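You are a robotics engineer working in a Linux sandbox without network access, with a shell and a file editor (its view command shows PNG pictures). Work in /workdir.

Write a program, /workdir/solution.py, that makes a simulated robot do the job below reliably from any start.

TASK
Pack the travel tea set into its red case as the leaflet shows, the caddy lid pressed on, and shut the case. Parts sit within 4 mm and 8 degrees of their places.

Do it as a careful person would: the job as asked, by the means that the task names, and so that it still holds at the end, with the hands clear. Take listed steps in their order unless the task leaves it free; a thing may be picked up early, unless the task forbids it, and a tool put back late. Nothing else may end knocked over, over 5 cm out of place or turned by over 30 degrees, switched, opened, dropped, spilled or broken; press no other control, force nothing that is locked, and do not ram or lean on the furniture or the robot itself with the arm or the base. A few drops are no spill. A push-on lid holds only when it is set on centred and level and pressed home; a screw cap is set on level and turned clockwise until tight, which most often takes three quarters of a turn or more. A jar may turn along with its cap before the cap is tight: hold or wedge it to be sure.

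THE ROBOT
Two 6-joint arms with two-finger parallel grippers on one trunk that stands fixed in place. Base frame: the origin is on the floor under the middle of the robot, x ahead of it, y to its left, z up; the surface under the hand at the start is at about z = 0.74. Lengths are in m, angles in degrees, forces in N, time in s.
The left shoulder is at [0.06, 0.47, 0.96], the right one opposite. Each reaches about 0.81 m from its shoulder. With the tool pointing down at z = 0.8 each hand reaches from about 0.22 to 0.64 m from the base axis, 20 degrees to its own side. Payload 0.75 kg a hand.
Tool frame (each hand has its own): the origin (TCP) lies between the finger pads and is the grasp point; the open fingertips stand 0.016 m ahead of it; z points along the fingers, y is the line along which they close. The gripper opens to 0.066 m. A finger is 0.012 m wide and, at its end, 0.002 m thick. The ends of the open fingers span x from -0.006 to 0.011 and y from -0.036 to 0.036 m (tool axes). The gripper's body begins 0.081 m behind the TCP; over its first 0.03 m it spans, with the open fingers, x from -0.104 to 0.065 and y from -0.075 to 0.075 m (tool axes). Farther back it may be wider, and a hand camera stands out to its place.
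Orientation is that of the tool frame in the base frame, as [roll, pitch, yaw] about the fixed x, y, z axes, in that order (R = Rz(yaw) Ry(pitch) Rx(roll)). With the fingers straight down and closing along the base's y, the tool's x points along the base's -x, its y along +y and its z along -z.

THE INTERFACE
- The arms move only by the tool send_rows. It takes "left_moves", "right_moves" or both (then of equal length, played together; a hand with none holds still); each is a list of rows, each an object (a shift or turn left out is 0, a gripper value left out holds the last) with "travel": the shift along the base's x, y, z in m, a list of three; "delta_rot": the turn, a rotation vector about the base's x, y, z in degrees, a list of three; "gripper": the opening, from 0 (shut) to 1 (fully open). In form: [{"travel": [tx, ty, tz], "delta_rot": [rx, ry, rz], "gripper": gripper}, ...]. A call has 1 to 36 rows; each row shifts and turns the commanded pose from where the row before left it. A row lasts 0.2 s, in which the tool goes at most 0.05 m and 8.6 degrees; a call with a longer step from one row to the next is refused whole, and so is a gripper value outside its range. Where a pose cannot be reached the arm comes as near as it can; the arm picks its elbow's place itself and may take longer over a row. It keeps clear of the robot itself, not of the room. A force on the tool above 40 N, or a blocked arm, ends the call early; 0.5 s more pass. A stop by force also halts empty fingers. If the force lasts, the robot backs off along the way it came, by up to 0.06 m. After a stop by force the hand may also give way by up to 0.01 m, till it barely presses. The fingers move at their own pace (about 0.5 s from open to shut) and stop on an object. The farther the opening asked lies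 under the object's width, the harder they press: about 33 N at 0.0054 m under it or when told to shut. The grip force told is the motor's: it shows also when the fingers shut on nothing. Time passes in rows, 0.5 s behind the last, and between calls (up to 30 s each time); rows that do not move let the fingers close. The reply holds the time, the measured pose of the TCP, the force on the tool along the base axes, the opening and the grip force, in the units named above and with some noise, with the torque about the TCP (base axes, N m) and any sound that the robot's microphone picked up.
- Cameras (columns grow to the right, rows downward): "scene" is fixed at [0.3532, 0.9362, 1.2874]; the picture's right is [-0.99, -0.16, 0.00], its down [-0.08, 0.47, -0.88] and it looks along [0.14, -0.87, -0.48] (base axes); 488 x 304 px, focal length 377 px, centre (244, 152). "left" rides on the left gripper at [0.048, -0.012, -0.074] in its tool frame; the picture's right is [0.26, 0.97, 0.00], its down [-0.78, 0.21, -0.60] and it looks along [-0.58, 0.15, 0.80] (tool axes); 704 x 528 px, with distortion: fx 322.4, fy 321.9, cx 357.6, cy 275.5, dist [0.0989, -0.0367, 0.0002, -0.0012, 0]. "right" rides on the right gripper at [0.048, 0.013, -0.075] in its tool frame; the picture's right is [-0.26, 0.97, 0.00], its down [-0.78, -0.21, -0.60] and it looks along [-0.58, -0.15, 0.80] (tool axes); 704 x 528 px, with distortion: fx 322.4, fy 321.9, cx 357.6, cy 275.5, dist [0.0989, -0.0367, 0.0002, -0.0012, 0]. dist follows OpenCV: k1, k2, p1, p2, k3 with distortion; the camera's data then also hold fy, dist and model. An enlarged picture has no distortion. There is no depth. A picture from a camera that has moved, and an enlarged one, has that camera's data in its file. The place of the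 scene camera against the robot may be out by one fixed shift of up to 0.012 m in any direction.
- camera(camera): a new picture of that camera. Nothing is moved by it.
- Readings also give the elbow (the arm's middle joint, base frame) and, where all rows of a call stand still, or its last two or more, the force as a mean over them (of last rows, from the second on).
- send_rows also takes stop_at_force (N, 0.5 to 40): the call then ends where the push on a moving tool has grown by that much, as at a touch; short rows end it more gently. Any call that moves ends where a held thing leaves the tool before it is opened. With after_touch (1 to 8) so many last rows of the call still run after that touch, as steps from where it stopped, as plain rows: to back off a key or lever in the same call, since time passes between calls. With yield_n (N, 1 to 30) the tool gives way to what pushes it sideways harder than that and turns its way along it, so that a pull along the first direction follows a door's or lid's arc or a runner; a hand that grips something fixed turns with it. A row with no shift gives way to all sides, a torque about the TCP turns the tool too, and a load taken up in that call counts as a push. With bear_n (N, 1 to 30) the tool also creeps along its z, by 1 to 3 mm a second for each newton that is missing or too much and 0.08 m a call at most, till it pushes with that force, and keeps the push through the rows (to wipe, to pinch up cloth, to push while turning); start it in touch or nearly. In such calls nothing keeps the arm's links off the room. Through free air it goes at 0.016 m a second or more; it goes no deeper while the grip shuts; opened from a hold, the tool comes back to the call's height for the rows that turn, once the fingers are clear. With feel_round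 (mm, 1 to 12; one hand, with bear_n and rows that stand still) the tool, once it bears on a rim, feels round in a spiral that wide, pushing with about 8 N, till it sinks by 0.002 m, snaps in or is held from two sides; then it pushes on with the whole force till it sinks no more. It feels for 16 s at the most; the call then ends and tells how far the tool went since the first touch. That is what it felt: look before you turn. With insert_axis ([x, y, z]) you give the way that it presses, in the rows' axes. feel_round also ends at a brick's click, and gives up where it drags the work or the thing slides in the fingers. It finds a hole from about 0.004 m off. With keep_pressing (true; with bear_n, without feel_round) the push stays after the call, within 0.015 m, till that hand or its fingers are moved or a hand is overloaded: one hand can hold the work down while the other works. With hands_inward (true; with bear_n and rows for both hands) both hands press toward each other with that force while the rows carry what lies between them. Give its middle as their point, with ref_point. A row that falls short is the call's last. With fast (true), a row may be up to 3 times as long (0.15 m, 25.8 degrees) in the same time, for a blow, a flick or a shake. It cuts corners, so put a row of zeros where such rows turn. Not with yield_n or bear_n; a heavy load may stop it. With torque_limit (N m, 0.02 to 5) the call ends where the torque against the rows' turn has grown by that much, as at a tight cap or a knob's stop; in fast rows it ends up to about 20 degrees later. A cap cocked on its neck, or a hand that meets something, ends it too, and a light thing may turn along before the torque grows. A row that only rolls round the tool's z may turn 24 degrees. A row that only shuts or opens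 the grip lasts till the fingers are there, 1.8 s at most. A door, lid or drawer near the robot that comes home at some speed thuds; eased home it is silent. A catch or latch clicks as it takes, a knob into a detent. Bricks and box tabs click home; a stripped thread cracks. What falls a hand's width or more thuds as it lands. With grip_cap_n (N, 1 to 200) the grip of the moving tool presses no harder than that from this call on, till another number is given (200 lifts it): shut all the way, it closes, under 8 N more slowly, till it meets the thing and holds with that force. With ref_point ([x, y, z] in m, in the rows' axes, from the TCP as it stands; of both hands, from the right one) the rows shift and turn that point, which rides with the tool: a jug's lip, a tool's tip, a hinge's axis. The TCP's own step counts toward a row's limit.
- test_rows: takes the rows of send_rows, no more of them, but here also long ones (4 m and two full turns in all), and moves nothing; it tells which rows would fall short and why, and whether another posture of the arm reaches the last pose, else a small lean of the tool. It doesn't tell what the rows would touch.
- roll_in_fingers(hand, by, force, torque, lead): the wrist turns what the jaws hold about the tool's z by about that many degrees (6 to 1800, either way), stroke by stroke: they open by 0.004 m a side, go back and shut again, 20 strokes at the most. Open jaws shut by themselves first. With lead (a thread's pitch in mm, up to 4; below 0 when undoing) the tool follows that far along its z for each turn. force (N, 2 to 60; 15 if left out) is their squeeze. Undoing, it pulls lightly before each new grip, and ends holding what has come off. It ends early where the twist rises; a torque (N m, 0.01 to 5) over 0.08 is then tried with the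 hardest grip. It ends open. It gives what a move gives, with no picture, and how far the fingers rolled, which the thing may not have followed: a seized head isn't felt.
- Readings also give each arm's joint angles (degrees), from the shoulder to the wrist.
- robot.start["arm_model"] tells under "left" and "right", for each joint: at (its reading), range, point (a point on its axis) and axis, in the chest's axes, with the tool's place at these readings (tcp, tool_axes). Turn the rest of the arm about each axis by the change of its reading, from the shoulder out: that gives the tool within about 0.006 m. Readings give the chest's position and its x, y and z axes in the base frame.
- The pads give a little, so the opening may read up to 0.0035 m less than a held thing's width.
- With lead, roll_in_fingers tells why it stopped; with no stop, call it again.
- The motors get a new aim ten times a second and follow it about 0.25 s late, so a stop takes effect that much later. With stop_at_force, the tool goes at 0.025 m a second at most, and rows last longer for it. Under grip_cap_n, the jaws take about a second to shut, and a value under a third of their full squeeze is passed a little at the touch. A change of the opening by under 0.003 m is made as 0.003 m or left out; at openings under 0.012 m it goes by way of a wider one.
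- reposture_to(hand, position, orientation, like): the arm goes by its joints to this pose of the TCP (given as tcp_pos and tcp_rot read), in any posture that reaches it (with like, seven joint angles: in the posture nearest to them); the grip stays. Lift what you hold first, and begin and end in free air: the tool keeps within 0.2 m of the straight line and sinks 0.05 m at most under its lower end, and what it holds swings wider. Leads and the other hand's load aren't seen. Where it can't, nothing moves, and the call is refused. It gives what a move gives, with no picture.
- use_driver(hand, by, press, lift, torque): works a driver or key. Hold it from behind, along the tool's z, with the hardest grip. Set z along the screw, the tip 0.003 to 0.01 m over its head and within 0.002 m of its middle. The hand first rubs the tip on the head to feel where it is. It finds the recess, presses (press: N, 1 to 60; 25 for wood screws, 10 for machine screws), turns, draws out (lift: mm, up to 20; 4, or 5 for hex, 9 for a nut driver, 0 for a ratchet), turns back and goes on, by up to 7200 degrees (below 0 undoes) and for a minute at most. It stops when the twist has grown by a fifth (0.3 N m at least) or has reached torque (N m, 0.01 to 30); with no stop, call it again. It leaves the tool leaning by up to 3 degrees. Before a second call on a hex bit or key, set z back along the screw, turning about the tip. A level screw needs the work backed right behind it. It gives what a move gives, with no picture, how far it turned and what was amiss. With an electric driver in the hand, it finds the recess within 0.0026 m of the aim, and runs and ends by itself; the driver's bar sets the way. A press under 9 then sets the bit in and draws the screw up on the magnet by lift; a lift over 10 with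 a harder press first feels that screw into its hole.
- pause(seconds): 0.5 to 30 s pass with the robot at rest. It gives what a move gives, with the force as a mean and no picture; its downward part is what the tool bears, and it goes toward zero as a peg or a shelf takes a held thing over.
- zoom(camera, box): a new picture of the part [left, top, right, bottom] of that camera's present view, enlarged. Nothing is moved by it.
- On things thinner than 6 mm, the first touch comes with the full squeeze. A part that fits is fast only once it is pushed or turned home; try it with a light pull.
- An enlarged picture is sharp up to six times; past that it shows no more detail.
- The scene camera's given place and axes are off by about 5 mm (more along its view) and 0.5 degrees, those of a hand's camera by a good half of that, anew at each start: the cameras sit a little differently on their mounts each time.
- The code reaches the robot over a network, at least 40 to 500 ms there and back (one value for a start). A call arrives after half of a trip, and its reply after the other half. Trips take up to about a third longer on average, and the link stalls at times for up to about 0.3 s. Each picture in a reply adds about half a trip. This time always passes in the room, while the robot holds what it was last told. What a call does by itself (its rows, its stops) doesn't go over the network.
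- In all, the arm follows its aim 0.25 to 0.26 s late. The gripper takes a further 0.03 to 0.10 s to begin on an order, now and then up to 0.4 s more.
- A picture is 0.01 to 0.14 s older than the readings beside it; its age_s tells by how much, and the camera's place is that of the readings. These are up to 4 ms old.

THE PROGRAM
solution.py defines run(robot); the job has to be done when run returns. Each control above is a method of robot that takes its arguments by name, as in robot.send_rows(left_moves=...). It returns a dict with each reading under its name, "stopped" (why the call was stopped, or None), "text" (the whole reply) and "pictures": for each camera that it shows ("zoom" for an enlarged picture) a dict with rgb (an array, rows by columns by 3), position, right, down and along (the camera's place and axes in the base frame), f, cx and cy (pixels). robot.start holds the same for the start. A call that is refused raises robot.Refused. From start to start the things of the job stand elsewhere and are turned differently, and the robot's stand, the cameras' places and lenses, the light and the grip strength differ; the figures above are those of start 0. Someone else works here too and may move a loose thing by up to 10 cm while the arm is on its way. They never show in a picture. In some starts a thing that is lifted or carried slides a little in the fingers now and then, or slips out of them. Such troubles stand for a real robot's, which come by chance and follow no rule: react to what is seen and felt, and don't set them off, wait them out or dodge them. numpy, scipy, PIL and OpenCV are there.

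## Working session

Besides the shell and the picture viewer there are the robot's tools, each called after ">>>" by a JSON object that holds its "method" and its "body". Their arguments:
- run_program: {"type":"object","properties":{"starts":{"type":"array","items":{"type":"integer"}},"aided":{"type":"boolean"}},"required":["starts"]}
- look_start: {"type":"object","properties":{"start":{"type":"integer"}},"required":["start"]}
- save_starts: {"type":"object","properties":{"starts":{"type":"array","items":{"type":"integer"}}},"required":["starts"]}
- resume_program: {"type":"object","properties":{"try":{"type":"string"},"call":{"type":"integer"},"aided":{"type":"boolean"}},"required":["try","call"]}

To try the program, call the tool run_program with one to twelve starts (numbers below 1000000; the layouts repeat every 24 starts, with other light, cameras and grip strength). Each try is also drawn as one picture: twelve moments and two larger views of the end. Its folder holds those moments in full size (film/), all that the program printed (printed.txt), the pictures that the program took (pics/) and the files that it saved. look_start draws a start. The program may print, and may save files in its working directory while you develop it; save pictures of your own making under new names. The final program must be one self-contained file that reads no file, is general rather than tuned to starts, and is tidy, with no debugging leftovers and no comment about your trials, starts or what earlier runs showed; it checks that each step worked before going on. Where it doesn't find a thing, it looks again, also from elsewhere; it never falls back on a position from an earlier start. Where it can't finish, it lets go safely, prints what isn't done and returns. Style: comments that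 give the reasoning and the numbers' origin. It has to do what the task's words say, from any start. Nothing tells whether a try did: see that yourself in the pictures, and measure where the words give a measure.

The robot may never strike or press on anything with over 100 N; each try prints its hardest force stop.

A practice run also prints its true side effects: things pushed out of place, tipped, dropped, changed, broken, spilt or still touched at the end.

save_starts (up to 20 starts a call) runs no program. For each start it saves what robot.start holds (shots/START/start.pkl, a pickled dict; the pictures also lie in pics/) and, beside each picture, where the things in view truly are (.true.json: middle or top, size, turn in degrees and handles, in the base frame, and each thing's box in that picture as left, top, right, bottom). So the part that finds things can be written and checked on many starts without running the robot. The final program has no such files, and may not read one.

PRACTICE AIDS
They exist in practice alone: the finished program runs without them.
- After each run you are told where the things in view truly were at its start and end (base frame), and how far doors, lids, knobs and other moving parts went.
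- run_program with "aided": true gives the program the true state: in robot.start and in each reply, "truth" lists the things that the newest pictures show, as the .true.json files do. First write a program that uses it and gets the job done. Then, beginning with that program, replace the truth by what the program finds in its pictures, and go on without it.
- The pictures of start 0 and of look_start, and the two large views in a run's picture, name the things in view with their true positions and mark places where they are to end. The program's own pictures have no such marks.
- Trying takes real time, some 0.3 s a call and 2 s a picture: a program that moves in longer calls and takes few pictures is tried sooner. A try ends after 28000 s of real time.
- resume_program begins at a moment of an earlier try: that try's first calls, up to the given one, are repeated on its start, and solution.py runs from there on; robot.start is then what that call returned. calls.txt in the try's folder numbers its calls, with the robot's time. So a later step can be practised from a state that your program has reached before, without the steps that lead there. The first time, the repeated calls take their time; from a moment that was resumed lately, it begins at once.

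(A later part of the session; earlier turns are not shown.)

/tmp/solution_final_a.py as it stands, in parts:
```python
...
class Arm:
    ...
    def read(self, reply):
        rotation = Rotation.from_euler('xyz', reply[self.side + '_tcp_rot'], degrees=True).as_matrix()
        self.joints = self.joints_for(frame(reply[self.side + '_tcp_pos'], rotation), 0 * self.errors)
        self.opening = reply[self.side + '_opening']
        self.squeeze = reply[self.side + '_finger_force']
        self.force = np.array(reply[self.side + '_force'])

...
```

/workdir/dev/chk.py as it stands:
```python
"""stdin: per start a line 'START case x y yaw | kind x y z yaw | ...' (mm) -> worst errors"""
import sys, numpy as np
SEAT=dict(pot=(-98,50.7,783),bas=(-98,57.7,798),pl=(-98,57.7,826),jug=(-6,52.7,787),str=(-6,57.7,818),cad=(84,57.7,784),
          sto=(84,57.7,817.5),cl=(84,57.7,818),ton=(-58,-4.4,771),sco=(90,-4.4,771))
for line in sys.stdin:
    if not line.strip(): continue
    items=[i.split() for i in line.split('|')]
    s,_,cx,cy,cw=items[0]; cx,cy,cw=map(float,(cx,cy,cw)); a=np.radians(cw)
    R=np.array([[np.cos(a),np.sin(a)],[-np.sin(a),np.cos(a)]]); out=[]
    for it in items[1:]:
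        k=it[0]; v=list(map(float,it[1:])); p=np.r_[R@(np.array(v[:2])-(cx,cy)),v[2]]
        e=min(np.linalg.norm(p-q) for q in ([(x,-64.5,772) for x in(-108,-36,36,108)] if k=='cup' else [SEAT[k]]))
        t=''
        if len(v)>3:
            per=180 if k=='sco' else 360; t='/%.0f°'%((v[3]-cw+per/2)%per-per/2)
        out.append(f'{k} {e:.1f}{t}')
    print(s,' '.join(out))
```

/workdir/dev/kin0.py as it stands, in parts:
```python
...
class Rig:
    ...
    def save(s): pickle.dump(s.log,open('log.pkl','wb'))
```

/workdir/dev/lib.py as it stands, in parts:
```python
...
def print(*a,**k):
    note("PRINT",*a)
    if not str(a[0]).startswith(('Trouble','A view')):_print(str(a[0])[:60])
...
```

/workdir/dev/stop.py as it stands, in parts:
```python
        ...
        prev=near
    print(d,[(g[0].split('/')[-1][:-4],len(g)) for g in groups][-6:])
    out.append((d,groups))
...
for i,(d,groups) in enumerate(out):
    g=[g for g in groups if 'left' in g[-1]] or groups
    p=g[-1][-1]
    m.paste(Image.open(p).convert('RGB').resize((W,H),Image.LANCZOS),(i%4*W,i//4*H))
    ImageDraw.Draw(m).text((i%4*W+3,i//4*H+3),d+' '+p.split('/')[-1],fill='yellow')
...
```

View /tmp/stop.png

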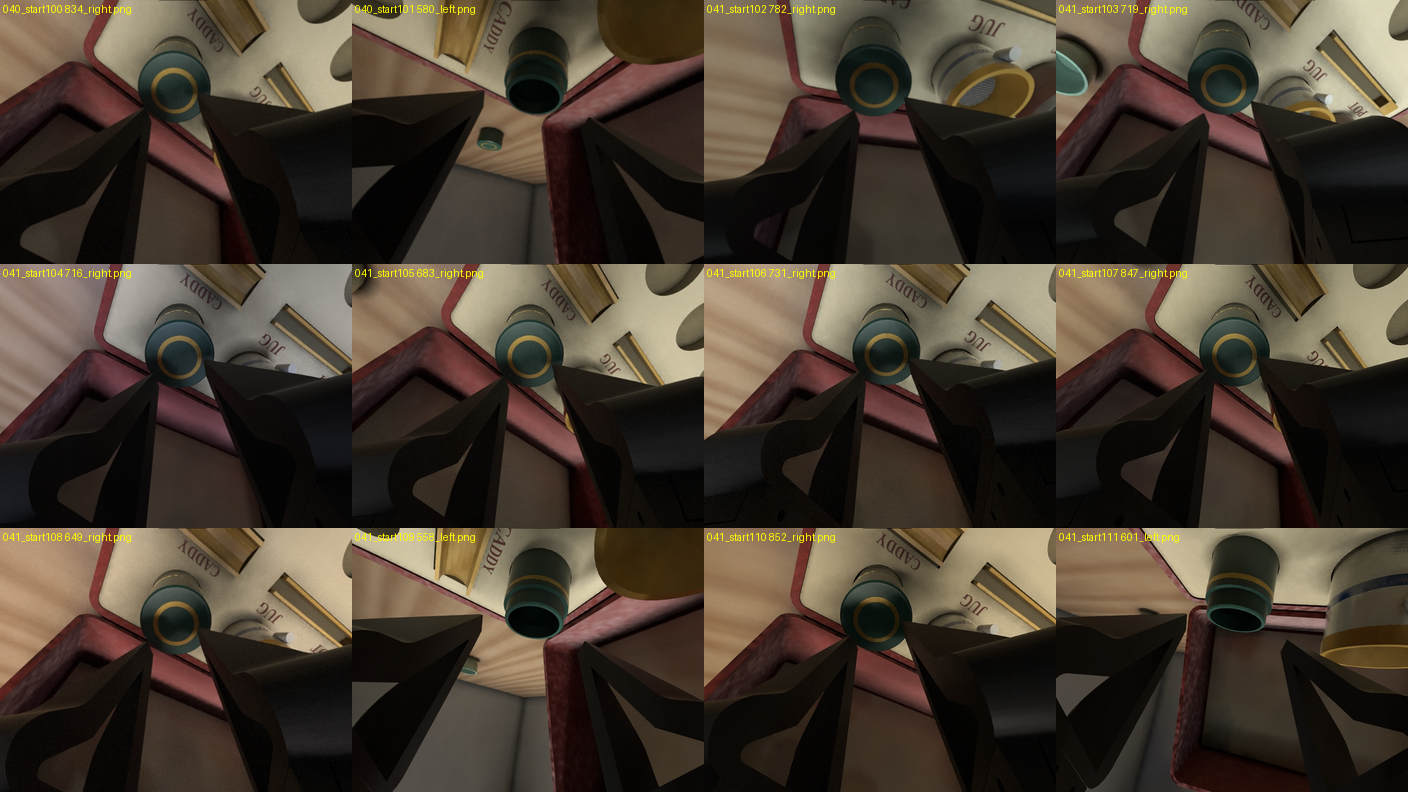

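```bash
cd /workdir && python3 - <<'EOF'
s=open('dev/stop.py').read()
s=s.replace("    g=[g for g in groups if 'left' in g[-1]] or groups\n    p=g[-1][-1]\n","    p=groups[-2][-1]\n").replace("    print(d,","    0 and print(d,")
open('dev/stop.py','w').write(s)
EOF
grep -n "groups\[-2\]" dev/stop.py; python3 dev/stop.py 040_start100:483:-154 040_start101:443:-68 041_start102:520:-91 041_start103:525:-102 041_start104:520:-198 041_start105:485:-145 041_start106:518:-194 041_start107:457:-141 041_start108:430:-149 041_start109:449:-81 041_start110:462:-152 041_start111:426:-138 && cp /tmp/stop.png /tmp/stop2.png
```

```text
21:    p=groups[-2][-1]
```

View /tmp/stop2.png

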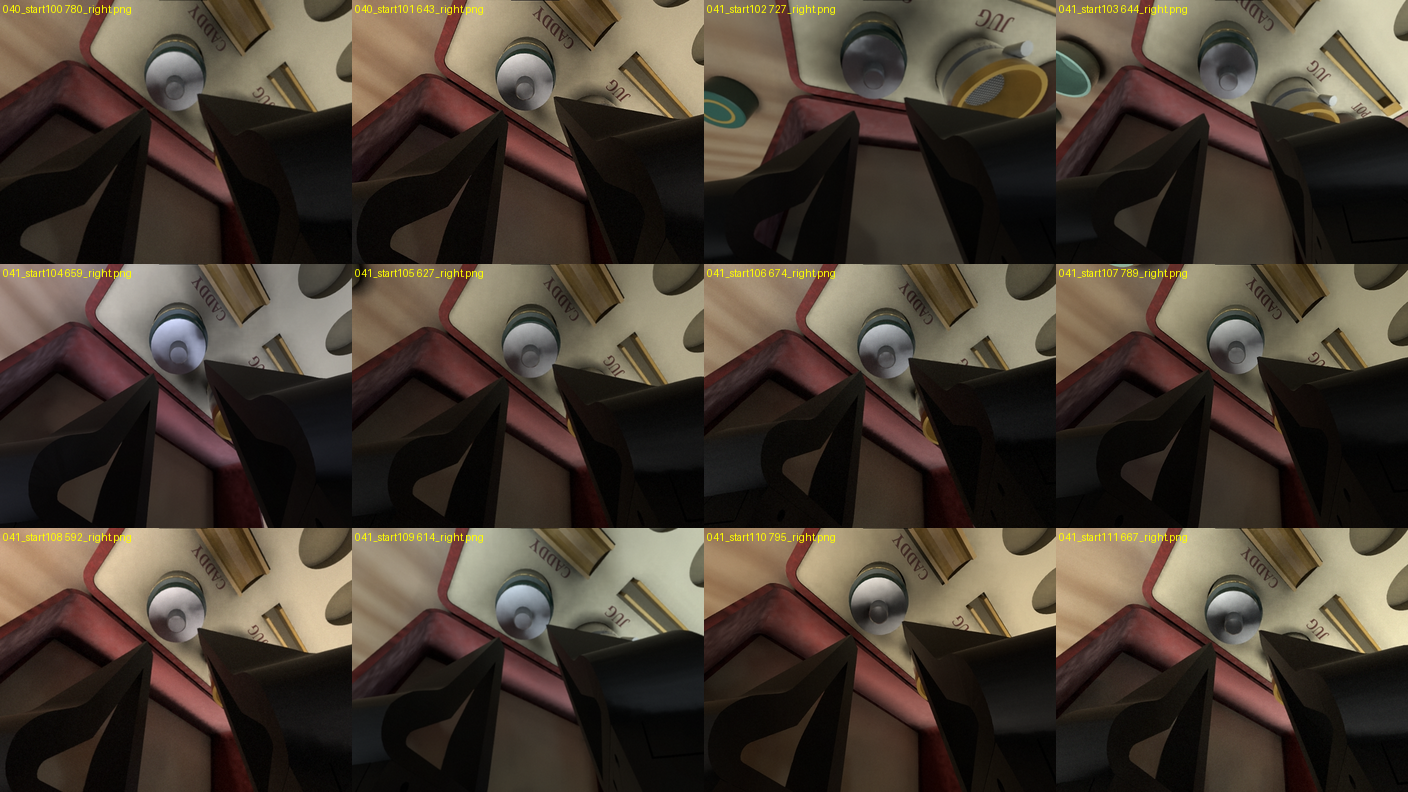

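>>> {"method": "run_program", "body": {"starts": [112,113,114,115,116,117,118,119,120,121,122,123]}}

```text
start 112: the program ran to its end; ended at 1288 s after 841 calls; force stops 0; side effects: none; picture: runs/042_start112/film.png
truly, at the start (base frame, m): tea case middle [0.382, -0.072, 0.756], turned -92.0 degrees; clay teapot middle [0.418, -0.316, 0.769], turned -92.0 degrees; infuser basket middle [0.627, 0.266, 0.762], turned 90.0 degrees; teapot lid middle [0.435, -0.598, 0.752], turned 71.0 degrees; porcelain jug middle [0.316, 0.304, 0.774], turned 7.0 degrees; brass strainer middle [0.37, -0.438, 0.752], turned -7.0 degrees; small tea caddy middle [0.631, 0.172, 0.77], turned 147.0 degrees; caddy stopper middle [0.373, 0.448, 0.75], turned -102.0 degrees; small tea cup middle [0.475, 0.157, 0.758], turned -112.0 degrees; small tea cup middle [0.632, 0.377, 0.758], turned 168.0 degrees; small tea cup middle [0.654, -0.427, 0.758], turned -12.0 degrees; small tea cup middle [0.305, -0.328, 0.758], turned 63.0 degrees; bamboo tongs middle [0.449, 0.414, 0.748], turned -77.0 degrees; bamboo scoop middle [0.288, -0.514, 0.748], turned 65.0 degrees; tea case lid middle [0.575, -0.08, 0.874], turned to 102.0 degrees (shut 0.0, open 102.0)
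truly, at the end (base frame, m): tea case middle [0.375, -0.073, 0.756], turned -92.0 degrees; clay teapot middle [0.43, 0.024, 0.783], turned -94.0 degrees; infuser basket middle [0.437, 0.023, 0.798], turned 53.0 degrees; teapot lid middle [0.437, 0.023, 0.826], turned -165.0 degrees; porcelain jug middle [0.428, -0.068, 0.787], turned -91.0 degrees; brass strainer middle [0.433, -0.068, 0.818], turned 36.0 degrees; small tea caddy middle [0.431, -0.158, 0.784], turned 88.0 degrees; small tea cup middle [0.311, -0.035, 0.772], turned -140.0 degrees; small tea cup middle [0.315, 0.037, 0.772], turned 118.0 degrees; small tea cup middle [0.308, -0.178, 0.772], turned 73.0 degrees; bamboo tongs middle [0.374, -0.016, 0.771], turned -92.0 degrees; bamboo scoop middle [0.37, -0.164, 0.771], turned -92.0 degrees; caddy lid middle [0.431, -0.158, 0.818], turned 63.0 degrees; tea case lid middle [0.373, -0.073, 0.829], turned to -0.0 degrees (shut 0.0, open 102.0)
truly, parts that move: tea case lid turns from 0 (shut) to 102 (open) degrees: 102 at the start, -0 to 102 on the way, -0 at the end
Trouble: the teapot is not where it was
The tea set is packed and the case is shut.

start 113: the program ran to its end; ended at 1600 s after 1111 calls; force stops 0; side effects: none; picture: runs/042_start113/film.png
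truly, at the start (base frame, m): tea case middle [0.631, -0.121, 0.756], turned 100.0 degrees; clay teapot middle [0.412, -0.276, 0.769], turned 70.0 degrees; infuser basket middle [0.642, 0.107, 0.762], turned -109.0 degrees; porcelain jug middle [0.403, 0.226, 0.774], turned 44.0 degrees; brass strainer middle [0.765, -0.362, 0.752], turned 41.0 degrees; small tea caddy middle [0.418, 0.046, 0.77], turned 90.0 degrees; caddy stopper middle [0.728, 0.224, 0.75], turned -65.0 degrees; small tea cup middle [0.492, 0.25, 0.758], turned 76.0 degrees; small tea cup middle [0.501, 0.101, 0.758], turned -73.0 degrees; small tea cup middle [0.496, -0.619, 0.758], turned -72.0 degrees; small tea cup middle [0.431, -0.424, 0.758], turned 111.0 degrees; bamboo tongs middle [0.643, 0.287, 0.748], turned -92.0 degrees; bamboo scoop middle [0.654, -0.434, 0.748], turned 70.0 degrees; caddy lid middle [0.578, -0.518, 0.756], turned -103.0 degrees; tea case lid middle [0.441, -0.153, 0.874], turned to 102.0 degrees (shut 0.0, open 102.0)
truly, at the end (base frame, m): tea case middle [0.451, -0.137, 0.756], turned -90.0 degrees; clay teapot middle [0.503, -0.04, 0.783], turned -89.0 degrees; infuser basket middle [0.51, -0.041, 0.798], turned -129.0 degrees; teapot lid middle [0.51, -0.04, 0.826], turned 34.0 degrees; porcelain jug middle [0.504, -0.131, 0.787], turned -90.0 degrees; brass strainer middle [0.51, -0.131, 0.818], turned 86.0 degrees; small tea caddy middle [0.508, -0.221, 0.784], turned 94.0 degrees; small tea cup middle [0.387, -0.1, 0.772], turned 81.0 degrees; small tea cup middle [0.388, -0.03, 0.772], turned -96.0 degrees; small tea cup middle [0.385, -0.246, 0.772], turned -21.0 degrees; small tea cup middle [0.386, -0.173, 0.772], turned 140.0 degrees; bamboo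 tongs middle [0.448, -0.08, 0.771], turned -90.0 degrees; bamboo scoop middle [0.445, -0.228, 0.771], turned 90.0 degrees; caddy lid middle [0.508, -0.221, 0.818], turned -74.0 degrees; tea case lid middle [0.448, -0.137, 0.829], turned to -0.0 degrees (shut 0.0, open 102.0)
truly, parts that move: tea case lid turns from 0 (shut) to 102 (open) degrees: 102 at the start, -0 to 102 on the way, -0 at the end
Trouble: the left arm: stopped in row 4 (left hand): the held thing left the tool; the commanded pose is now the measured one
The tea set is packed and the case is shut.

start 114: the program ran to its end; ended at 1478 s after 847 calls; force stops 1, the hardest at 40 N; side effects: none; picture: runs/042_start114/film.png
truly, at the start (base frame, m): tea case middle [0.478, 0.0, 0.756], turned -97.0 degrees; clay teapot middle [0.32, -0.269, 0.769], turned 27.0 degrees; infuser basket middle [0.632, 0.248, 0.762], turned -21.0 degrees; teapot lid middle [0.4, -0.499, 0.752], turned -39.0 degrees; porcelain jug middle [0.37, 0.253, 0.774], turned -127.0 degrees; brass strainer middle [0.726, -0.321, 0.752], turned 128.0 degrees; small tea caddy middle [0.35, 0.361, 0.77], turned -102.0 degrees; caddy stopper middle [0.386, 0.493, 0.75], turned -123.0 degrees; small tea cup middle [0.465, 0.271, 0.758], turned -79.0 degrees; small tea cup middle [0.551, 0.26, 0.758], turned -178.0 degrees; small tea cup middle [0.485, -0.255, 0.758], turned -109.0 degrees; small tea cup middle [0.678, -0.228, 0.758], turned 142.0 degrees; bamboo tongs middle [0.607, 0.384, 0.748], turned 131.0 degrees; bamboo scoop middle [0.488, -0.365, 0.748], turned -22.0 degrees; caddy lid middle [0.395, -0.367, 0.756], turned -72.0 degrees; tea case lid middle [0.67, -0.022, 0.874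], turned to 102.0 degrees (shut 0.0, open 102.0)
truly, at the end (base frame, m): tea case middle [0.477, 0.003, 0.756], turned -97.0 degrees; clay teapot middle [0.54, 0.093, 0.783], turned -99.0 degrees; infuser basket middle [0.548, 0.093, 0.798], turned -38.0 degrees; teapot lid middle [0.548, 0.094, 0.826], turned 134.0 degrees; porcelain jug middle [0.53, 0.003, 0.787], turned -97.0 degrees; brass strainer middle [0.535, 0.001, 0.818], turned 164.0 degrees; small tea caddy middle [0.523, -0.088, 0.784], turned -111.0 degrees; small tea cup middle [0.427, 0.119, 0.772], turned -103.0 degrees; small tea cup middle [0.417, 0.047, 0.772], turned 163.0 degrees; bamboo tongs middle [0.48, 0.062, 0.771], turned -97.0 degrees; bamboo scoop middle [0.464, -0.087, 0.771], turned 83.0 degrees; caddy lid middle [0.523, -0.088, 0.818], turned -89.0 degrees
truly, parts that move: tea case lid turns from 0 (shut) to 102 (open) degrees: 102 at the start, -0 to 102 on the way, -0 at the end
Trouble: the caddy is not where it was
The tea set is packed and the case is shut.

start 115: the program ran to its end; ended at 1137 s after 525 calls; force stops 0; side effects: none; picture: runs/042_start115/film.png
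truly, at the start (base frame, m): tea case middle [0.46, -0.11, 0.756], turned -90.0 degrees; clay teapot middle [0.541, -0.466, 0.769], turned -40.0 degrees; infuser basket middle [0.557, 0.33, 0.762], turned -136.0 degrees; teapot lid middle [0.745, -0.326, 0.752], turned 65.0 degrees; porcelain jug middle [0.392, 0.206, 0.774], turned 117.0 degrees; brass strainer middle [0.621, -0.574, 0.752], turned -24.0 degrees; small tea caddy middle [0.426, 0.119, 0.77], turned -168.0 degrees; caddy stopper middle [0.375, 0.349, 0.75], turned -157.0 degrees; small tea cup middle [0.506, 0.112, 0.758], turned 46.0 degrees; small tea cup middle [0.494, 0.205, 0.758], turned -69.0 degrees; small tea cup middle [0.491, -0.366, 0.758], turned -97.0 degrees; small tea cup middle [0.32, -0.337, 0.758], turned 35.0 degrees; bamboo tongs middle [0.608, 0.17, 0.748], turned -86.0 degrees; bamboo scoop middle [0.327, -0.507, 0.748], turned -139.0 degrees; caddy lid middle [0.441, -0.474, 0.756], turned -94.0 degrees; tea case lid middle [0.653, -0.11, 0.874], turned to 102.0 degrees (shut 0.0, open 102.0)
truly, at the end (base frame, m): tea case middle [0.457, -0.113, 0.756], turned -90.0 degrees; clay teapot middle [0.507, -0.015, 0.783], turned -90.0 degrees; infuser basket middle [0.514, -0.014, 0.798], turned 148.0 degrees; teapot lid middle [0.513, -0.014, 0.826], turned 126.0 degrees; porcelain jug middle [0.511, -0.117, 0.795], turned -133.0 degrees; brass strainer middle [0.621, -0.574, 0.752], turned -24.0 degrees; small tea caddy middle [0.426, 0.119, 0.77], turned -168.0 degrees; caddy stopper middle [0.375, 0.349, 0.75], turned -157.0 degrees; small tea cup middle [0.506, 0.112, 0.758], turned 46.0 degrees; small tea cup middle [0.494, 0.205, 0.758], turned -69.0 degrees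; small tea cup middle [0.491, -0.366, 0.758], turned -97.0 degrees; small tea cup middle [0.32, -0.337, 0.758], turned 35.0 degrees; bamboo tongs middle [0.454, -0.056, 0.771], turned -90.0 degrees; bamboo scoop middle [0.456, -0.203, 0.771], turned -90.0 degrees; caddy lid middle [0.441, -0.474, 0.756], turned -94.0 degrees
truly, parts that move: tea case lid turns from 0 (shut) to 102 (open) degrees: 102 at the start, 102 to 102 on the way, 102 at the end
Trouble: the jug cannot be made out in the fingers
A view is left out: the right arm: stopped in row 7 (right hand): the held thing left the tool; the commanded pose is now the measured one
Trouble: the jug is not where it was
Trouble: the jug is not where it was
Trouble: the jug is not where it was
Trouble: the jug is not where it was
Trouble: the jug is not where it was
Trouble: the jug is not where it was
Not done, as no way on was found. The case is not shut. Not packed: jug, strainer, caddy, stopper, caddy lid, cup 1, cup 2, cup 3, cup 4

start 116: the program ran to its end; ended at 1089 s after 741 calls; force stops 0; side effects: none; picture: runs/042_start116/film.png
truly, at the start (base frame, m): tea case middle [0.426, -0.065, 0.756], turned -89.0 degrees; clay teapot middle [0.389, -0.315, 0.769], turned -111.0 degrees; infuser basket middle [0.597, 0.18, 0.762], turned -161.0 degrees; teapot lid middle [0.722, -0.365, 0.752], turned 122.0 degrees; porcelain jug middle [0.29, 0.31, 0.774], turned -8.0 degrees; brass strainer middle [0.331, -0.59, 0.752], turned 13.0 degrees; small tea caddy middle [0.318, 0.186, 0.77], turned 86.0 degrees; caddy stopper middle [0.259, -0.036, 0.75], turned -38.0 degrees; small tea cup middle [0.429, 0.146, 0.758], turned 69.0 degrees; small tea cup middle [0.414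, 0.409, 0.758], turned 19.0 degrees; small tea cup middle [0.569, -0.495, 0.758], turned -7.0 degrees; small tea cup middle [0.284, -0.283, 0.758], turned 82.0 degrees; bamboo tongs middle [0.497, 0.246, 0.748], turned 82.0 degrees; bamboo scoop middle [0.553, -0.391, 0.748], turned 100.0 degrees; caddy lid middle [0.405, -0.437, 0.756], turned -176.0 degrees; tea case lid middle [0.619, -0.062, 0.874], turned to 102.0 degrees (shut 0.0, open 102.0)
truly, at the end (base frame, m): tea case middle [0.423, -0.067, 0.756], turned -89.0 degrees; clay teapot middle [0.473, 0.032, 0.783], turned -89.0 degrees; infuser basket middle [0.48, 0.032, 0.798], turned -179.0 degrees; teapot lid middle [0.481, 0.032, 0.826], turned 168.0 degrees; porcelain jug middle [0.476, -0.061, 0.787], turned -89.0 degrees; brass strainer middle [0.482, -0.06, 0.818], turned 169.0 degrees; small tea caddy middle [0.482, -0.15, 0.784], turned 13.0 degrees; small tea cup middle [0.357, -0.031, 0.772], turned 50.0 degrees; small tea cup middle [0.357, 0.04, 0.772], turned -17.0 degrees; small tea cup middle [0.361, -0.176, 0.772], turned 35.0 degrees; small tea cup middle [0.359, -0.105, 0.772], turned 93.0 degrees; bamboo tongs middle [0.418, -0.009, 0.771], turned -89.0 degrees; bamboo scoop middle [0.422, -0.158, 0.771], turned -89.0 degrees; caddy lid middle [0.482, -0.15, 0.818], turned -135.0 degrees; tea case lid middle [0.42, -0.067, 0.829], turned to -0.0 degrees (shut 0.0, open 102.0)
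truly, parts that move: tea case lid turns from 0 (shut) to 102 (open) degrees: 102 at the start, -0 to 102 on the way, -0 at the end
The tea set is packed and the case is shut.

start 117: the program ran to its end; ended at 1489 s after 954 calls; force stops 0; side effects: none; picture: runs/042_start117/film.png
truly, at the start (base frame, m): tea case middle [0.379, -0.059, 0.756], turned -85.0 degrees; clay teapot middle [0.44, -0.291, 0.769], turned -11.0 degrees; infuser basket middle [0.609, 0.059, 0.762], turned 168.0 degrees; teapot lid middle [0.347, -0.372, 0.752], turned 30.0 degrees; porcelain jug middle [0.379, 0.31, 0.774], turned 36.0 degrees; brass strainer middle [0.515, -0.509, 0.752], turned -151.0 degrees; small tea caddy middle [0.373, 0.206, 0.77], turned 87.0 degrees; caddy stopper middle [0.296, 0.252, 0.75], turned -167.0 degrees; small tea cup middle [0.481, 0.164, 0.758], turned 75.0 degrees; small tea cup middle [0.497, 0.446, 0.758], turned -147.0 degrees; small tea cup middle [0.619, -0.396, 0.758], turned -23.0 degrees; small tea cup middle [0.283, -0.502, 0.758], turned 178.0 degrees; bamboo tongs middle [0.588, 0.173, 0.748], turned -134.0 degrees; bamboo scoop middle [0.528, -0.37, 0.748], turned -81.0 degrees; caddy lid middle [0.369, -0.523, 0.756], turned -134.0 degrees; tea case lid middle [0.571, -0.043, 0.874], turned to 102.0 degrees (shut 0.0, open 102.0)
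truly, at the end (base frame, m): tea case middle [0.379, -0.112, 0.756], turned -99.0 degrees; clay teapot middle [0.445, -0.024, 0.783], turned -98.0 degrees; infuser basket middle [0.454, -0.025, 0.798], turned -173.0 degrees; teapot lid middle [0.453, -0.025, 0.826], turned 153.0 degrees; porcelain jug middle [0.433, -0.114, 0.787], turned -100.0 degrees; brass strainer middle [0.439, -0.114, 0.818], turned -110.0 degrees; small tea caddy middle [0.424, -0.203, 0.784], turned -8.0 degrees; small tea cup middle [0.321, -0.066, 0.772], turned 56.0 degrees; small tea cup middle [0.333, 0.006, 0.772], turned 161.0 degrees; small tea cup middle [0.298, -0.209, 0.772], turned -132.0 degrees; bamboo tongs middle [0.385, -0.055, 0.771], turned -100.0 degrees; bamboo scoop middle [0.363, -0.202, 0.771], turned 81.0 degrees; caddy lid middle [0.424, -0.203, 0.818], turned -79.0 degrees; tea case lid middle [0.377, -0.112, 0.829], turned to -0.0 degrees (shut 0.0, open 102.0)
truly, parts that move: tea case lid turns from 0 (shut) to 102 (open) degrees: 102 at the start, -0 to 102 on the way, -0 at the end
Trouble: the stopper is not where it was
The tea set is packed and the case is shut.

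start 118: the program ran to its end; ended at 1108 s after 778 calls; force stops 0; side effects: none; picture: runs/042_start118/film.png
truly, at the start (base frame, m): tea case middle [0.419, -0.021, 0.756], turned -81.0 degrees; clay teapot middle [0.443, -0.365, 0.769], turned -28.0 degrees; infuser basket middle [0.566, 0.221, 0.762], turned -60.0 degrees; teapot lid middle [0.68, -0.235, 0.752], turned -131.0 degrees; porcelain jug middle [0.459, 0.281, 0.774], turned 54.0 degrees; brass strainer middle [0.546, -0.336, 0.752], turned 95.0 degrees; small tea caddy middle [0.335, 0.28, 0.77], turned 159.0 degrees; caddy stopper middle [0.57, 0.462, 0.75], turned -88.0 degrees; small tea cup middle [0.473, 0.508, 0.758], turned 41.0 degrees; small tea cup middle [0.36, 0.397, 0.758], turned 1.0 degrees; small tea cup middle [0.324, -0.254, 0.758], turned -98.0 degrees; small tea cup middle [0.333, -0.331, 0.758], turned -108.0 degrees; bamboo tongs middle [0.494, 0.353, 0.748], turned 178.0 degrees; bamboo scoop middle [0.627, -0.403, 0.748], turned 2.0 degrees; caddy lid middle [0.336, -0.466, 0.756], turned -71.0 degrees; tea case lid middle [0.61, 0.009, 0.874], turned to 102.0 degrees (shut 0.0, open 102.0)
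truly, at the end (base frame, m): tea case middle [0.416, -0.022, 0.756], turned -82.0 degrees; clay teapot middle [0.452, 0.082, 0.783], turned -81.0 degrees; infuser basket middle [0.459, 0.084, 0.798], turned -67.0 degrees; teapot lid middle [0.459, 0.085, 0.826], turned -97.0 degrees; porcelain jug middle [0.467, -0.009, 0.787], turned -81.0 degrees; brass strainer middle [0.473, -0.008, 0.818], turned 129.0 degrees; small tea caddy middle [0.486, -0.096, 0.784], turned 83.0 degrees; small tea cup middle [0.335, 0.076, 0.772], turned -12.0 degrees; small tea cup middle [0.346, 0.004, 0.772], turned -51.0 degrees; bamboo tongs middle [0.404, 0.033, 0.771], turned -82.0 degrees; bamboo scoop middle [0.426, -0.113, 0.771], turned 98.0 degrees; caddy lid middle [0.486, -0.096, 0.818], turned -12.0 degrees
truly, parts that move: tea case lid turns from 0 (shut) to 102 (open) degrees: 102 at the start, -0 to 102 on the way, -0 at the end
The tea set is packed and the case is shut.

start 119: the program ran to its end; ended at 1121 s after 808 calls; force stops 0; side effects: none; picture: runs/042_start119/film.png
truly, at the start (base frame, m): tea case middle [0.431, 0.003, 0.756], turned -97.0 degrees; clay teapot middle [0.369, -0.255, 0.769], turned -85.0 degrees; infuser basket middle [0.36, 0.258, 0.762], turned -93.0 degrees; teapot lid middle [0.518, -0.483, 0.752], turned -49.0 degrees; porcelain jug middle [0.457, 0.495, 0.774], turned 3.0 degrees; brass strainer middle [0.647, -0.206, 0.752], turned -3.0 degrees; small tea caddy middle [0.3, 0.372, 0.77], turned 168.0 degrees; caddy stopper middle [0.41, 0.38, 0.75], turned 127.0 degrees; small tea cup middle [0.451, 0.253, 0.758], turned -145.0 degrees; small tea cup middle [0.621, 0.434, 0.758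], turned 14.0 degrees; small tea cup middle [0.521, -0.274, 0.758], turned -64.0 degrees; small tea cup middle [0.423, -0.364, 0.758], turned -63.0 degrees; bamboo tongs middle [0.596, 0.227, 0.748], turned -23.0 degrees; bamboo scoop middle [0.599, -0.37, 0.748], turned -90.0 degrees; caddy lid middle [0.41, -0.461, 0.756], turned -21.0 degrees; tea case lid middle [0.623, -0.022, 0.874], turned to 102.0 degrees (shut 0.0, open 102.0)
truly, at the end (base frame, m): tea case middle [0.424, 0.005, 0.756], turned -98.0 degrees; clay teapot middle [0.488, 0.096, 0.783], turned -97.0 degrees; infuser basket middle [0.496, 0.096, 0.798], turned -91.0 degrees; teapot lid middle [0.496, 0.096, 0.826], turned 85.0 degrees; porcelain jug middle [0.476, 0.005, 0.787], turned -98.0 degrees; brass strainer middle [0.482, 0.004, 0.818], turned -45.0 degrees; small tea caddy middle [0.47, -0.086, 0.784], turned -93.0 degrees; small tea cup middle [0.366, 0.049, 0.772], turned -174.0 degrees; small tea cup middle [0.374, 0.121, 0.772], turned -26.0 degrees; small tea cup middle [0.356, -0.021, 0.772], turned -29.0 degrees; bamboo tongs middle [0.429, 0.063, 0.771], turned -98.0 degrees; bamboo scoop middle [0.41, -0.085, 0.771], turned -98.0 degrees; caddy lid middle [0.47, -0.086, 0.818], turned 20.0 degrees
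truly, parts that move: tea case lid turns from 0 (shut) to 102 (open) degrees: 102 at the start, -0 to 102 on the way, -0 at the end
The tea set is packed and the case is shut.

start 120: the program ran to its end; ended at 1458 s after 807 calls; force stops 0; side effects: none; picture: runs/042_start120/film.png
truly, at the start (base frame, m): tea case middle [0.438, -0.104, 0.756], turned -96.0 degrees; clay teapot middle [0.518, -0.385, 0.769], turned 83.0 degrees; infuser basket middle [0.633, 0.264, 0.762], turned -30.0 degrees; porcelain jug middle [0.423, 0.277, 0.774], turned -10.0 degrees; brass strainer middle [0.537, -0.533, 0.752], turned -65.0 degrees; small tea caddy middle [0.355, 0.192, 0.77], turned 179.0 degrees; caddy stopper middle [0.554, 0.441, 0.75], turned -139.0 degrees; small tea cup middle [0.529, 0.155, 0.758], turned -111.0 degrees; small tea cup middle [0.538, 0.291, 0.758], turned -4.0 degrees; small tea cup middle [0.403, -0.448, 0.758], turned 43.0 degrees; small tea cup middle [0.362, -0.351, 0.758], turned 74.0 degrees; bamboo tongs middle [0.412, 0.387, 0.748], turned -5.0 degrees; bamboo scoop middle [0.639, -0.421, 0.748], turned 52.0 degrees; caddy lid middle [0.336, -0.537, 0.756], turned 107.0 degrees; tea case lid middle [0.631, -0.123, 0.874], turned to 102.0 degrees (shut 0.0, open 102.0)
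truly, at the end (base frame, m): tea case middle [0.408, -0.071, 0.756], turned -92.0 degrees; clay teapot middle [0.462, 0.025, 0.783], turned -87.0 degrees; infuser basket middle [0.47, 0.024, 0.798], turned -65.0 degrees; teapot lid middle [0.47, 0.023, 0.826], turned 47.0 degrees; porcelain jug middle [0.462, -0.067, 0.787], turned -91.0 degrees; brass strainer middle [0.467, -0.067, 0.818], turned -6.0 degrees; small tea caddy middle [0.463, -0.156, 0.784], turned 101.0 degrees; small tea cup middle [0.345, -0.035, 0.772], turned -144.0 degrees; small tea cup middle [0.347, 0.037, 0.772], turned -41.0 degrees; small tea cup middle [0.34, -0.178, 0.772], turned 92.0 degrees; small tea cup middle [0.342, -0.106, 0.772], turned 112.0 degrees; bamboo tongs middle [0.405, -0.013, 0.771], turned -91.0 degrees; bamboo scoop middle [0.401, -0.162, 0.771], turned 88.0 degrees; caddy lid middle [0.463, -0.156, 0.818], turned 171.0 degrees; tea case lid middle [0.406, -0.071, 0.829], turned to -0.0 degrees (shut 0.0, open 102.0)
truly, parts that move: tea case lid turns from 0 (shut) to 102 (open) degrees: 102 at the start, -0 to 102 on the way, -0 at the end
The tea set is packed and the case is shut.

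start 121: the program ran to its end; ended at 1665 s after 1088 calls; force stops 0; side effects: none; picture: runs/042_start121/film.png
truly, at the start (base frame, m): tea case middle [0.489, -0.226, 0.756], turned -86.0 degrees; clay teapot middle [0.329, -0.45, 0.769], turned -64.0 degrees; infuser basket middle [0.62, -0.006, 0.762], turned 65.0 degrees; porcelain jug middle [0.483, 0.105, 0.774], turned 81.0 degrees; brass strainer middle [0.463, -0.445, 0.752], turned -99.0 degrees; small tea caddy middle [0.451, 0.212, 0.77], turned -26.0 degrees; caddy stopper middle [0.632, 0.122, 0.75], turned -132.0 degrees; small tea cup middle [0.524, 0.012, 0.758], turned 169.0 degrees; small tea cup middle [0.341, 0.219, 0.758], turned 120.0 degrees; small tea cup middle [0.687, -0.476, 0.758], turned 120.0 degrees; small tea cup middle [0.498, -0.636, 0.758], turned -1.0 degrees; bamboo tongs middle [0.566, 0.241, 0.748], turned -103.0 degrees; bamboo scoop middle [0.593, -0.458, 0.748], turned -134.0 degrees; caddy lid middle [0.364, -0.585, 0.756], turned 14.0 degrees; tea case lid middle [0.682, -0.213, 0.874], turned to 102.0 degrees (shut 0.0, open 102.0)
truly, at the end (base frame, m): tea case middle [0.462, -0.216, 0.756], turned -88.0 degrees; clay teapot middle [0.51, -0.116, 0.783], turned -89.0 degrees; infuser basket middle [0.518, -0.116, 0.798], turned 106.0 degrees; teapot lid middle [0.519, -0.115, 0.826], turned -50.0 degrees; porcelain jug middle [0.514, -0.208, 0.787], turned -87.0 degrees; brass strainer middle [0.52, -0.209, 0.818], turned -61.0 degrees; small tea caddy middle [0.523, -0.297, 0.784], turned -76.0 degrees; small tea cup middle [0.394, -0.109, 0.772], turned 32.0 degrees; small tea cup middle [0.401, -0.325, 0.772], turned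 67.0 degrees; bamboo tongs middle [0.457, -0.159, 0.771], turned -88.0 degrees; bamboo scoop middle [0.461, -0.307, 0.771], turned -88.0 degrees; caddy lid middle [0.523, -0.297, 0.818], turned 115.0 degrees; tea case lid middle [0.46, -0.216, 0.829], turned to -0.0 degrees (shut 0.0, open 102.0)
truly, parts that move: tea case lid turns from 0 (shut) to 102 (open) degrees: 102 at the start, -0 to 102 on the way, -0 at the end
Trouble: the right arm: stopped in row 6 (right hand): the held thing left the tool; the commanded pose is now the measured one
The tea set is packed and the case is shut.

start 122: the program ran to its end; ended at 1123 s after 823 calls; force stops 0; side effects: none; picture: runs/042_start122/film.png
truly, at the start (base frame, m): tea case middle [0.499, 0.003, 0.756], turned -86.0 degrees; clay teapot middle [0.389, -0.323, 0.769], turned 177.0 degrees; infuser basket middle [0.61, 0.214, 0.762], turned -5.0 degrees; teapot lid middle [0.377, -0.505, 0.752], turned -14.0 degrees; porcelain jug middle [0.334, 0.23, 0.774], turned -93.0 degrees; brass strainer middle [0.535, -0.277, 0.752], turned -8.0 degrees; small tea caddy middle [0.421, 0.275, 0.77], turned -134.0 degrees; caddy stopper middle [0.595, 0.461, 0.75], turned 58.0 degrees; small tea cup middle [0.611, 0.308, 0.758], turned 39.0 degrees; small tea cup middle [0.529, 0.306, 0.758], turned 7.0 degrees; small tea cup middle [0.645, -0.236, 0.758], turned -156.0 degrees; small tea cup middle [0.476, -0.372, 0.758], turned 43.0 degrees; bamboo tongs middle [0.42, 0.399, 0.748], turned 14.0 degrees; caddy lid middle [0.421, -0.234, 0.756], turned 149.0 degrees; tea case lid middle [0.692, 0.015, 0.874], turned to 102.0 degrees (shut 0.0, open 102.0)
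truly, at the end (base frame, m): tea case middle [0.389, -0.025, 0.756], turned -89.0 degrees; clay teapot middle [0.44, 0.074, 0.783], turned -88.0 degrees; infuser basket middle [0.448, 0.075, 0.798], turned -11.0 degrees; teapot lid middle [0.448, 0.075, 0.826], turned 102.0 degrees; porcelain jug middle [0.443, -0.017, 0.787], turned -89.0 degrees; brass strainer middle [0.448, -0.016, 0.818], turned 27.0 degrees; small tea caddy middle [0.449, -0.108, 0.784], turned 15.0 degrees; small tea cup middle [0.324, 0.083, 0.772], turned 2.0 degrees; small tea cup middle [0.325, 0.012, 0.772], turned -33.0 degrees; small tea cup middle [0.327, -0.134, 0.772], turned 82.0 degrees; bamboo tongs middle [0.386, 0.033, 0.771], turned -89.0 degrees; bamboo scoop middle [0.389, -0.114, 0.771], turned 91.0 degrees; caddy lid middle [0.449, -0.108, 0.818], turned 160.0 degrees
truly, parts that move: tea case lid turns from 0 (shut) to 102 (open) degrees: 102 at the start, 0 to 102 on the way, -0 at the end
The tea set is packed and the case is shut.

start 123: the program ran to its end; ended at 1137 s after 796 calls; force stops 0; side effects: none; picture: runs/042_start123/film.png
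truly, at the start (base frame, m): tea case middle [0.418, -0.01, 0.756], turned -83.0 degrees; clay teapot middle [0.318, -0.262, 0.769], turned 133.0 degrees; infuser basket middle [0.519, 0.233, 0.762], turned 35.0 degrees; teapot lid middle [0.43, -0.478, 0.752], turned -77.0 degrees; porcelain jug middle [0.287, 0.306, 0.774], turned -58.0 degrees; brass strainer middle [0.413, -0.287, 0.752], turned 9.0 degrees; small tea caddy middle [0.338, 0.21, 0.77], turned 151.0 degrees; caddy stopper middle [0.503, 0.495, 0.75], turned 53.0 degrees; small tea cup middle [0.381, 0.295, 0.758], turned -63.0 degrees; small tea cup middle [0.383, 0.444, 0.758], turned 40.0 degrees; small tea cup middle [0.547, -0.24, 0.758], turned 8.0 degrees; small tea cup middle [0.298, -0.41, 0.758], turned 46.0 degrees; bamboo tongs middle [0.585, 0.484, 0.748], turned 91.0 degrees; bamboo scoop middle [0.7, -0.268, 0.748], turned 127.0 degrees; caddy lid middle [0.486, -0.399, 0.756], turned -22.0 degrees; tea case lid middle [0.61, 0.012, 0.874], turned to 102.0 degrees (shut 0.0, open 102.0)
truly, at the end (base frame, m): tea case middle [0.412, -0.006, 0.756], turned -84.0 degrees; clay teapot middle [0.453, 0.097, 0.783], turned -85.0 degrees; infuser basket middle [0.461, 0.098, 0.798], turned 8.0 degrees; teapot lid middle [0.461, 0.098, 0.826], turned 44.0 degrees; porcelain jug middle [0.464, 0.006, 0.787], turned -84.0 degrees; brass strainer middle [0.47, 0.007, 0.818], turned 78.0 degrees; small tea caddy middle [0.478, -0.084, 0.784], turned 87.0 degrees; small tea cup middle [0.344, 0.023, 0.772], turned -88.0 degrees; small tea cup middle [0.337, 0.095, 0.772], turned -18.0 degrees; small tea cup middle [0.352, -0.049, 0.772], turned 40.0 degrees; small tea cup middle [0.358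, -0.121, 0.772], turned 80.0 degrees; bamboo tongs middle [0.403, 0.05, 0.771], turned -84.0 degrees; bamboo scoop middle [0.417, -0.097, 0.771], turned -84.0 degrees; caddy lid middle [0.478, -0.084, 0.818], turned 5.0 degrees
truly, parts that move: tea case lid turns from 0 (shut) to 102 (open) degrees: 102 at the start, -0 to 102 on the way, -0 at the end
Trouble: the strainer is not where it was
The tea set is packed and the case is shut.
```

```bash
cd /workdir && python3 dev/chk.py <<'EOF'
112 case 375 -73 -92|pot 430 24 783 -94|bas 437 23 798|pl 437 23 826|jug 428 -68 787 -91|str 433 -68 818|cad 431 -158 784|cup 311 -35 772|cup 315 37 772|cup 308 -178 772|ton 374 -16 771 -92|sco 370 -164 771 -92|cl 431 -158 818
113 case 451 -137 -90|pot 503 -40 783 -89|bas 510 -41 798|pl 510 -40 826|jug 504 -131 787 -90|str 510 -131 818|cad 508 -221 784|cup 387 -100 772|cup 388 -30 772|cup 385 -246 772|cup 386 -173 772|ton 448 -80 771 -90|sco 445 -228 771 90|cl 508 -221 818
114 case 477 3 -97|pot 540 93 783 -99|bas 548 93 798|pl 548 94 826|jug 530 3 787 -97|str 535 1 818|cad 523 -88 784|cup 427 119 772|cup 417 47 772|ton 480 62 771 -97|sco 464 -87 771 83|cl 523 -88 818
116 case 423 -67 -89|pot 473 32 783 -89|bas 480 32 798|pl 481 32 826|jug 476 -61 787 -89|str 482 -60 818|cad 482 -150 784|cup 357 -31 772|cup 357 40 772|cup 361 -176 772|cup 359 -105 772|ton 418 -9 771 -89|sco 422 -158 771 -89|cl 482 -150 818
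117 case 379 -112 -99|pot 445 -24 783 -98|bas 454 -25 798|pl 453 -25 826|jug 433 -114 787 -100|str 439 -114 818|cad 424 -203 784|cup 321 -66 772|cup 333 6 772|cup 298 -209 772|ton 385 -55 771 -100|sco 363 -202 771 81|cl 424 -203 818
118 case 416 -22 -82|pot 452 82 783 -81|bas 459 84 798|pl 459 85 826|jug 467 -9 787 -81|str 473 -8 818|cad 486 -96 784|cup 335 76 772|cup 346 4 772|ton 404 33 771 -82|sco 426 -113 771 98|cl 486 -96 818
119 case 424 5 -98|pot 488 96 783 -97|bas 496 96 798|pl 496 96 826|jug 476 5 787 -98|str 482 4 818|cad 470 -86 784|cup 366 49 772|cup 374 121 772|cup 356 -21 772|ton 429 63 771 -98|sco 410 -85 771 -98|cl 470 -86 818
120 case 408 -71 -92|pot 462 25 783 -87|bas 470 24 798|pl 470 23 826|jug 462 -67 787 -91|str 467 -67 818|cad 463 -156 784|cup 345 -35 772|cup 347 37 772|cup 340 -178 772|cup 342 -106 772|ton 405 -13 771 -91|sco 401 -162 771 88|cl 463 -156 818
121 case 462 -216 -88|pot 510 -116 783 -89|bas 518 -116 798|pl 519 -115 826|jug 514 -208 787 -87|str 520 -209 818|cad 523 -297 784|cup 394 -109 772|cup 401 -325 772|ton 457 -159 771 -88|sco 461 -307 771 -88|cl 523 -297 818
122 case 389 -25 -89|pot 440 74 783 -88|bas 448 75 798|pl 448 75 826|jug 443 -17 787 -89|str 448 -16 818|cad 449 -108 784|cup 324 83 772|cup 325 12 772|cup 327 -134 772|ton 386 33 771 -89|sco 389 -114 771 91|cl 449 -108 818
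123 case 412 -6 -84|pot 453 97 783 -85|bas 461 98 798|pl 461 98 826|jug 464 6 787 -84|str 470 7 818|cad 478 -84 784|cup 344 23 772|cup 337 95 772|cup 352 -49 772|cup 358 -121 772|ton 403 50 771 -84|sco 417 -97 771 -84|cl 478 -84 818
EOF
python3 dev/stop.py 042_start112:431:-158 042_start113:508:-221 042_start114:523:-88 042_start116:482:-150 042_start117:424:-203 042_start118:486:-96 042_start119:470:-86 042_start120:463:-156 042_start121:523:-297 042_start122:449:-108 042_start123:478:-84
python3 - <<'EOF'
import glob,re
from PIL import Image, ImageDraw
ds=[112,114,117,118,119,121,122]
W,H=320,240
m=Image.new('RGB',(6*W,4*H)); k=0
for d in ds:
    f=sorted(glob.glob(f'/workdir/runs/042_start{d}/pics/*.png'),key=lambda p:int(re.search(r'/(\d+)_[a-z]+\.png',p).group(1)))[-3:]
    for p in f:
        m.paste(Image.open(p).convert('RGB').resize((W,H),Image.LANCZOS),(k%6*W,k//6*H))
        ImageDraw.Draw(m).text((k%6*W+3,k//6*H+3),str(d),fill='yellow'); k+=1
m.save('/tmp/last.png')
EOF
ls runs/042_start115/pics/*.png | sed 's/.*\///' | sort -n | awk -F_ '$1>380' | tr '\n' ' '
```

```text
112 pot 1.2/-2° bas 0.9 pl 0.9 jug 0.9/1° str 1.0 cad 1.6 cup 0.8 cup 0.7 cup 1.4 ton 1.8/0° sco 2.8/0° cl 1.6
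113 pot 1.6/1° bas 2.4 pl 1.6 jug 0.3/0° str 1.3 cad 0.7 cup 1.1 cup 1.8 cup 1.8 cup 0.5 ton 1.7/0° sco 1.9/0° cl 0.7
114 pot 1.3/-2° bas 1.8 pl 1.9 jug 0.5/0° str 0.9 cad 1.2 cup 1.3 cup 0.5 ton 0.9/0° sco 2.6/0° cl 1.2
116 pot 1.0/0° bas 1.0 pl 2.0 jug 1.0/0° str 1.4 cad 0.2 cup 1.4 cup 0.4 cup 0.6 cup 0.9 ton 0.4/0° sco 2.1/0° cl 0.2
117 pot 1.0/1° bas 2.8 pl 1.8 jug 1.1/-1° str 2.3 cad 1.5 cup 0.4 cup 1.5 cup 0.6 ton 1.6/-1° sco 3.0/0° cl 1.5
118 pot 0.6/1° bas 1.0 pl 2.0 jug 0.4/1° str 0.7 cad 1.6 cup 2.1 cup 1.3 ton 1.9/0° sco 2.2/0° cl 1.6
119 pot 1.0/1° bas 2.3 pl 2.3 jug 1.7/0° str 1.1 cad 0.6 cup 1.1 cup 1.2 cup 1.1 ton 1.3/0° sco 3.2/0° cl 0.6
120 pot 0.2/5° bas 1.3 pl 2.1 jug 1.1/1° str 1.1 cad 1.0 cup 2.2 cup 2.2 cup 1.3 cup 1.3 ton 0.6/1° sco 1.3/0° cl 1.0
121 pot 0.8/-1° bas 1.8 pl 2.9 jug 0.5/1° str 1.1 cad 1.0 cup 1.3 cup 1.2 ton 1.6/0° sco 0.9/0° cl 1.0
122 pot 2.0/1° bas 3.2 pl 3.2 jug 1.8/0° str 2.4 cad 0.8 cup 1.8 cup 2.4 cup 0.6 ton 2.4/0° sco 3.0/0° cl 0.8
123 pot 0.9/-1° bas 1.9 pl 1.9 jug 0.6/0° str 1.6 cad 0.5 cup 0.1 cup 0.5 cup 0.6 cup 1.4 ton 1.9/0° sco 1.0/0° cl 0.5
382_right.png 387_right.png 408_right.png 412_left.png 421_left.png 424_left.png 427_left.png 443_left.png 446_right.png 457_right.png 460_right.png 462_right.png 470_left.png 473_right.png 478_right.png 480_right.png 482_right.png 485_right.png 487_right.png 491_right.png 493_right.png 495_right.png 498_right.png 500_right.png 504_right.png 506_right.png 508_right.png 510_right.png 513_right.png 522_right.png 526_right.png 528_right.png 530_right.png 532_right.png 535_right.png 539_right.png 541_right.png 543_right.png 545_right.png 547_right.png 549_right.png 551_right.png 554_right.png 556_right.png 558_right.png 561_left.png 563_left.png 565_left.png 570_right.png 
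```

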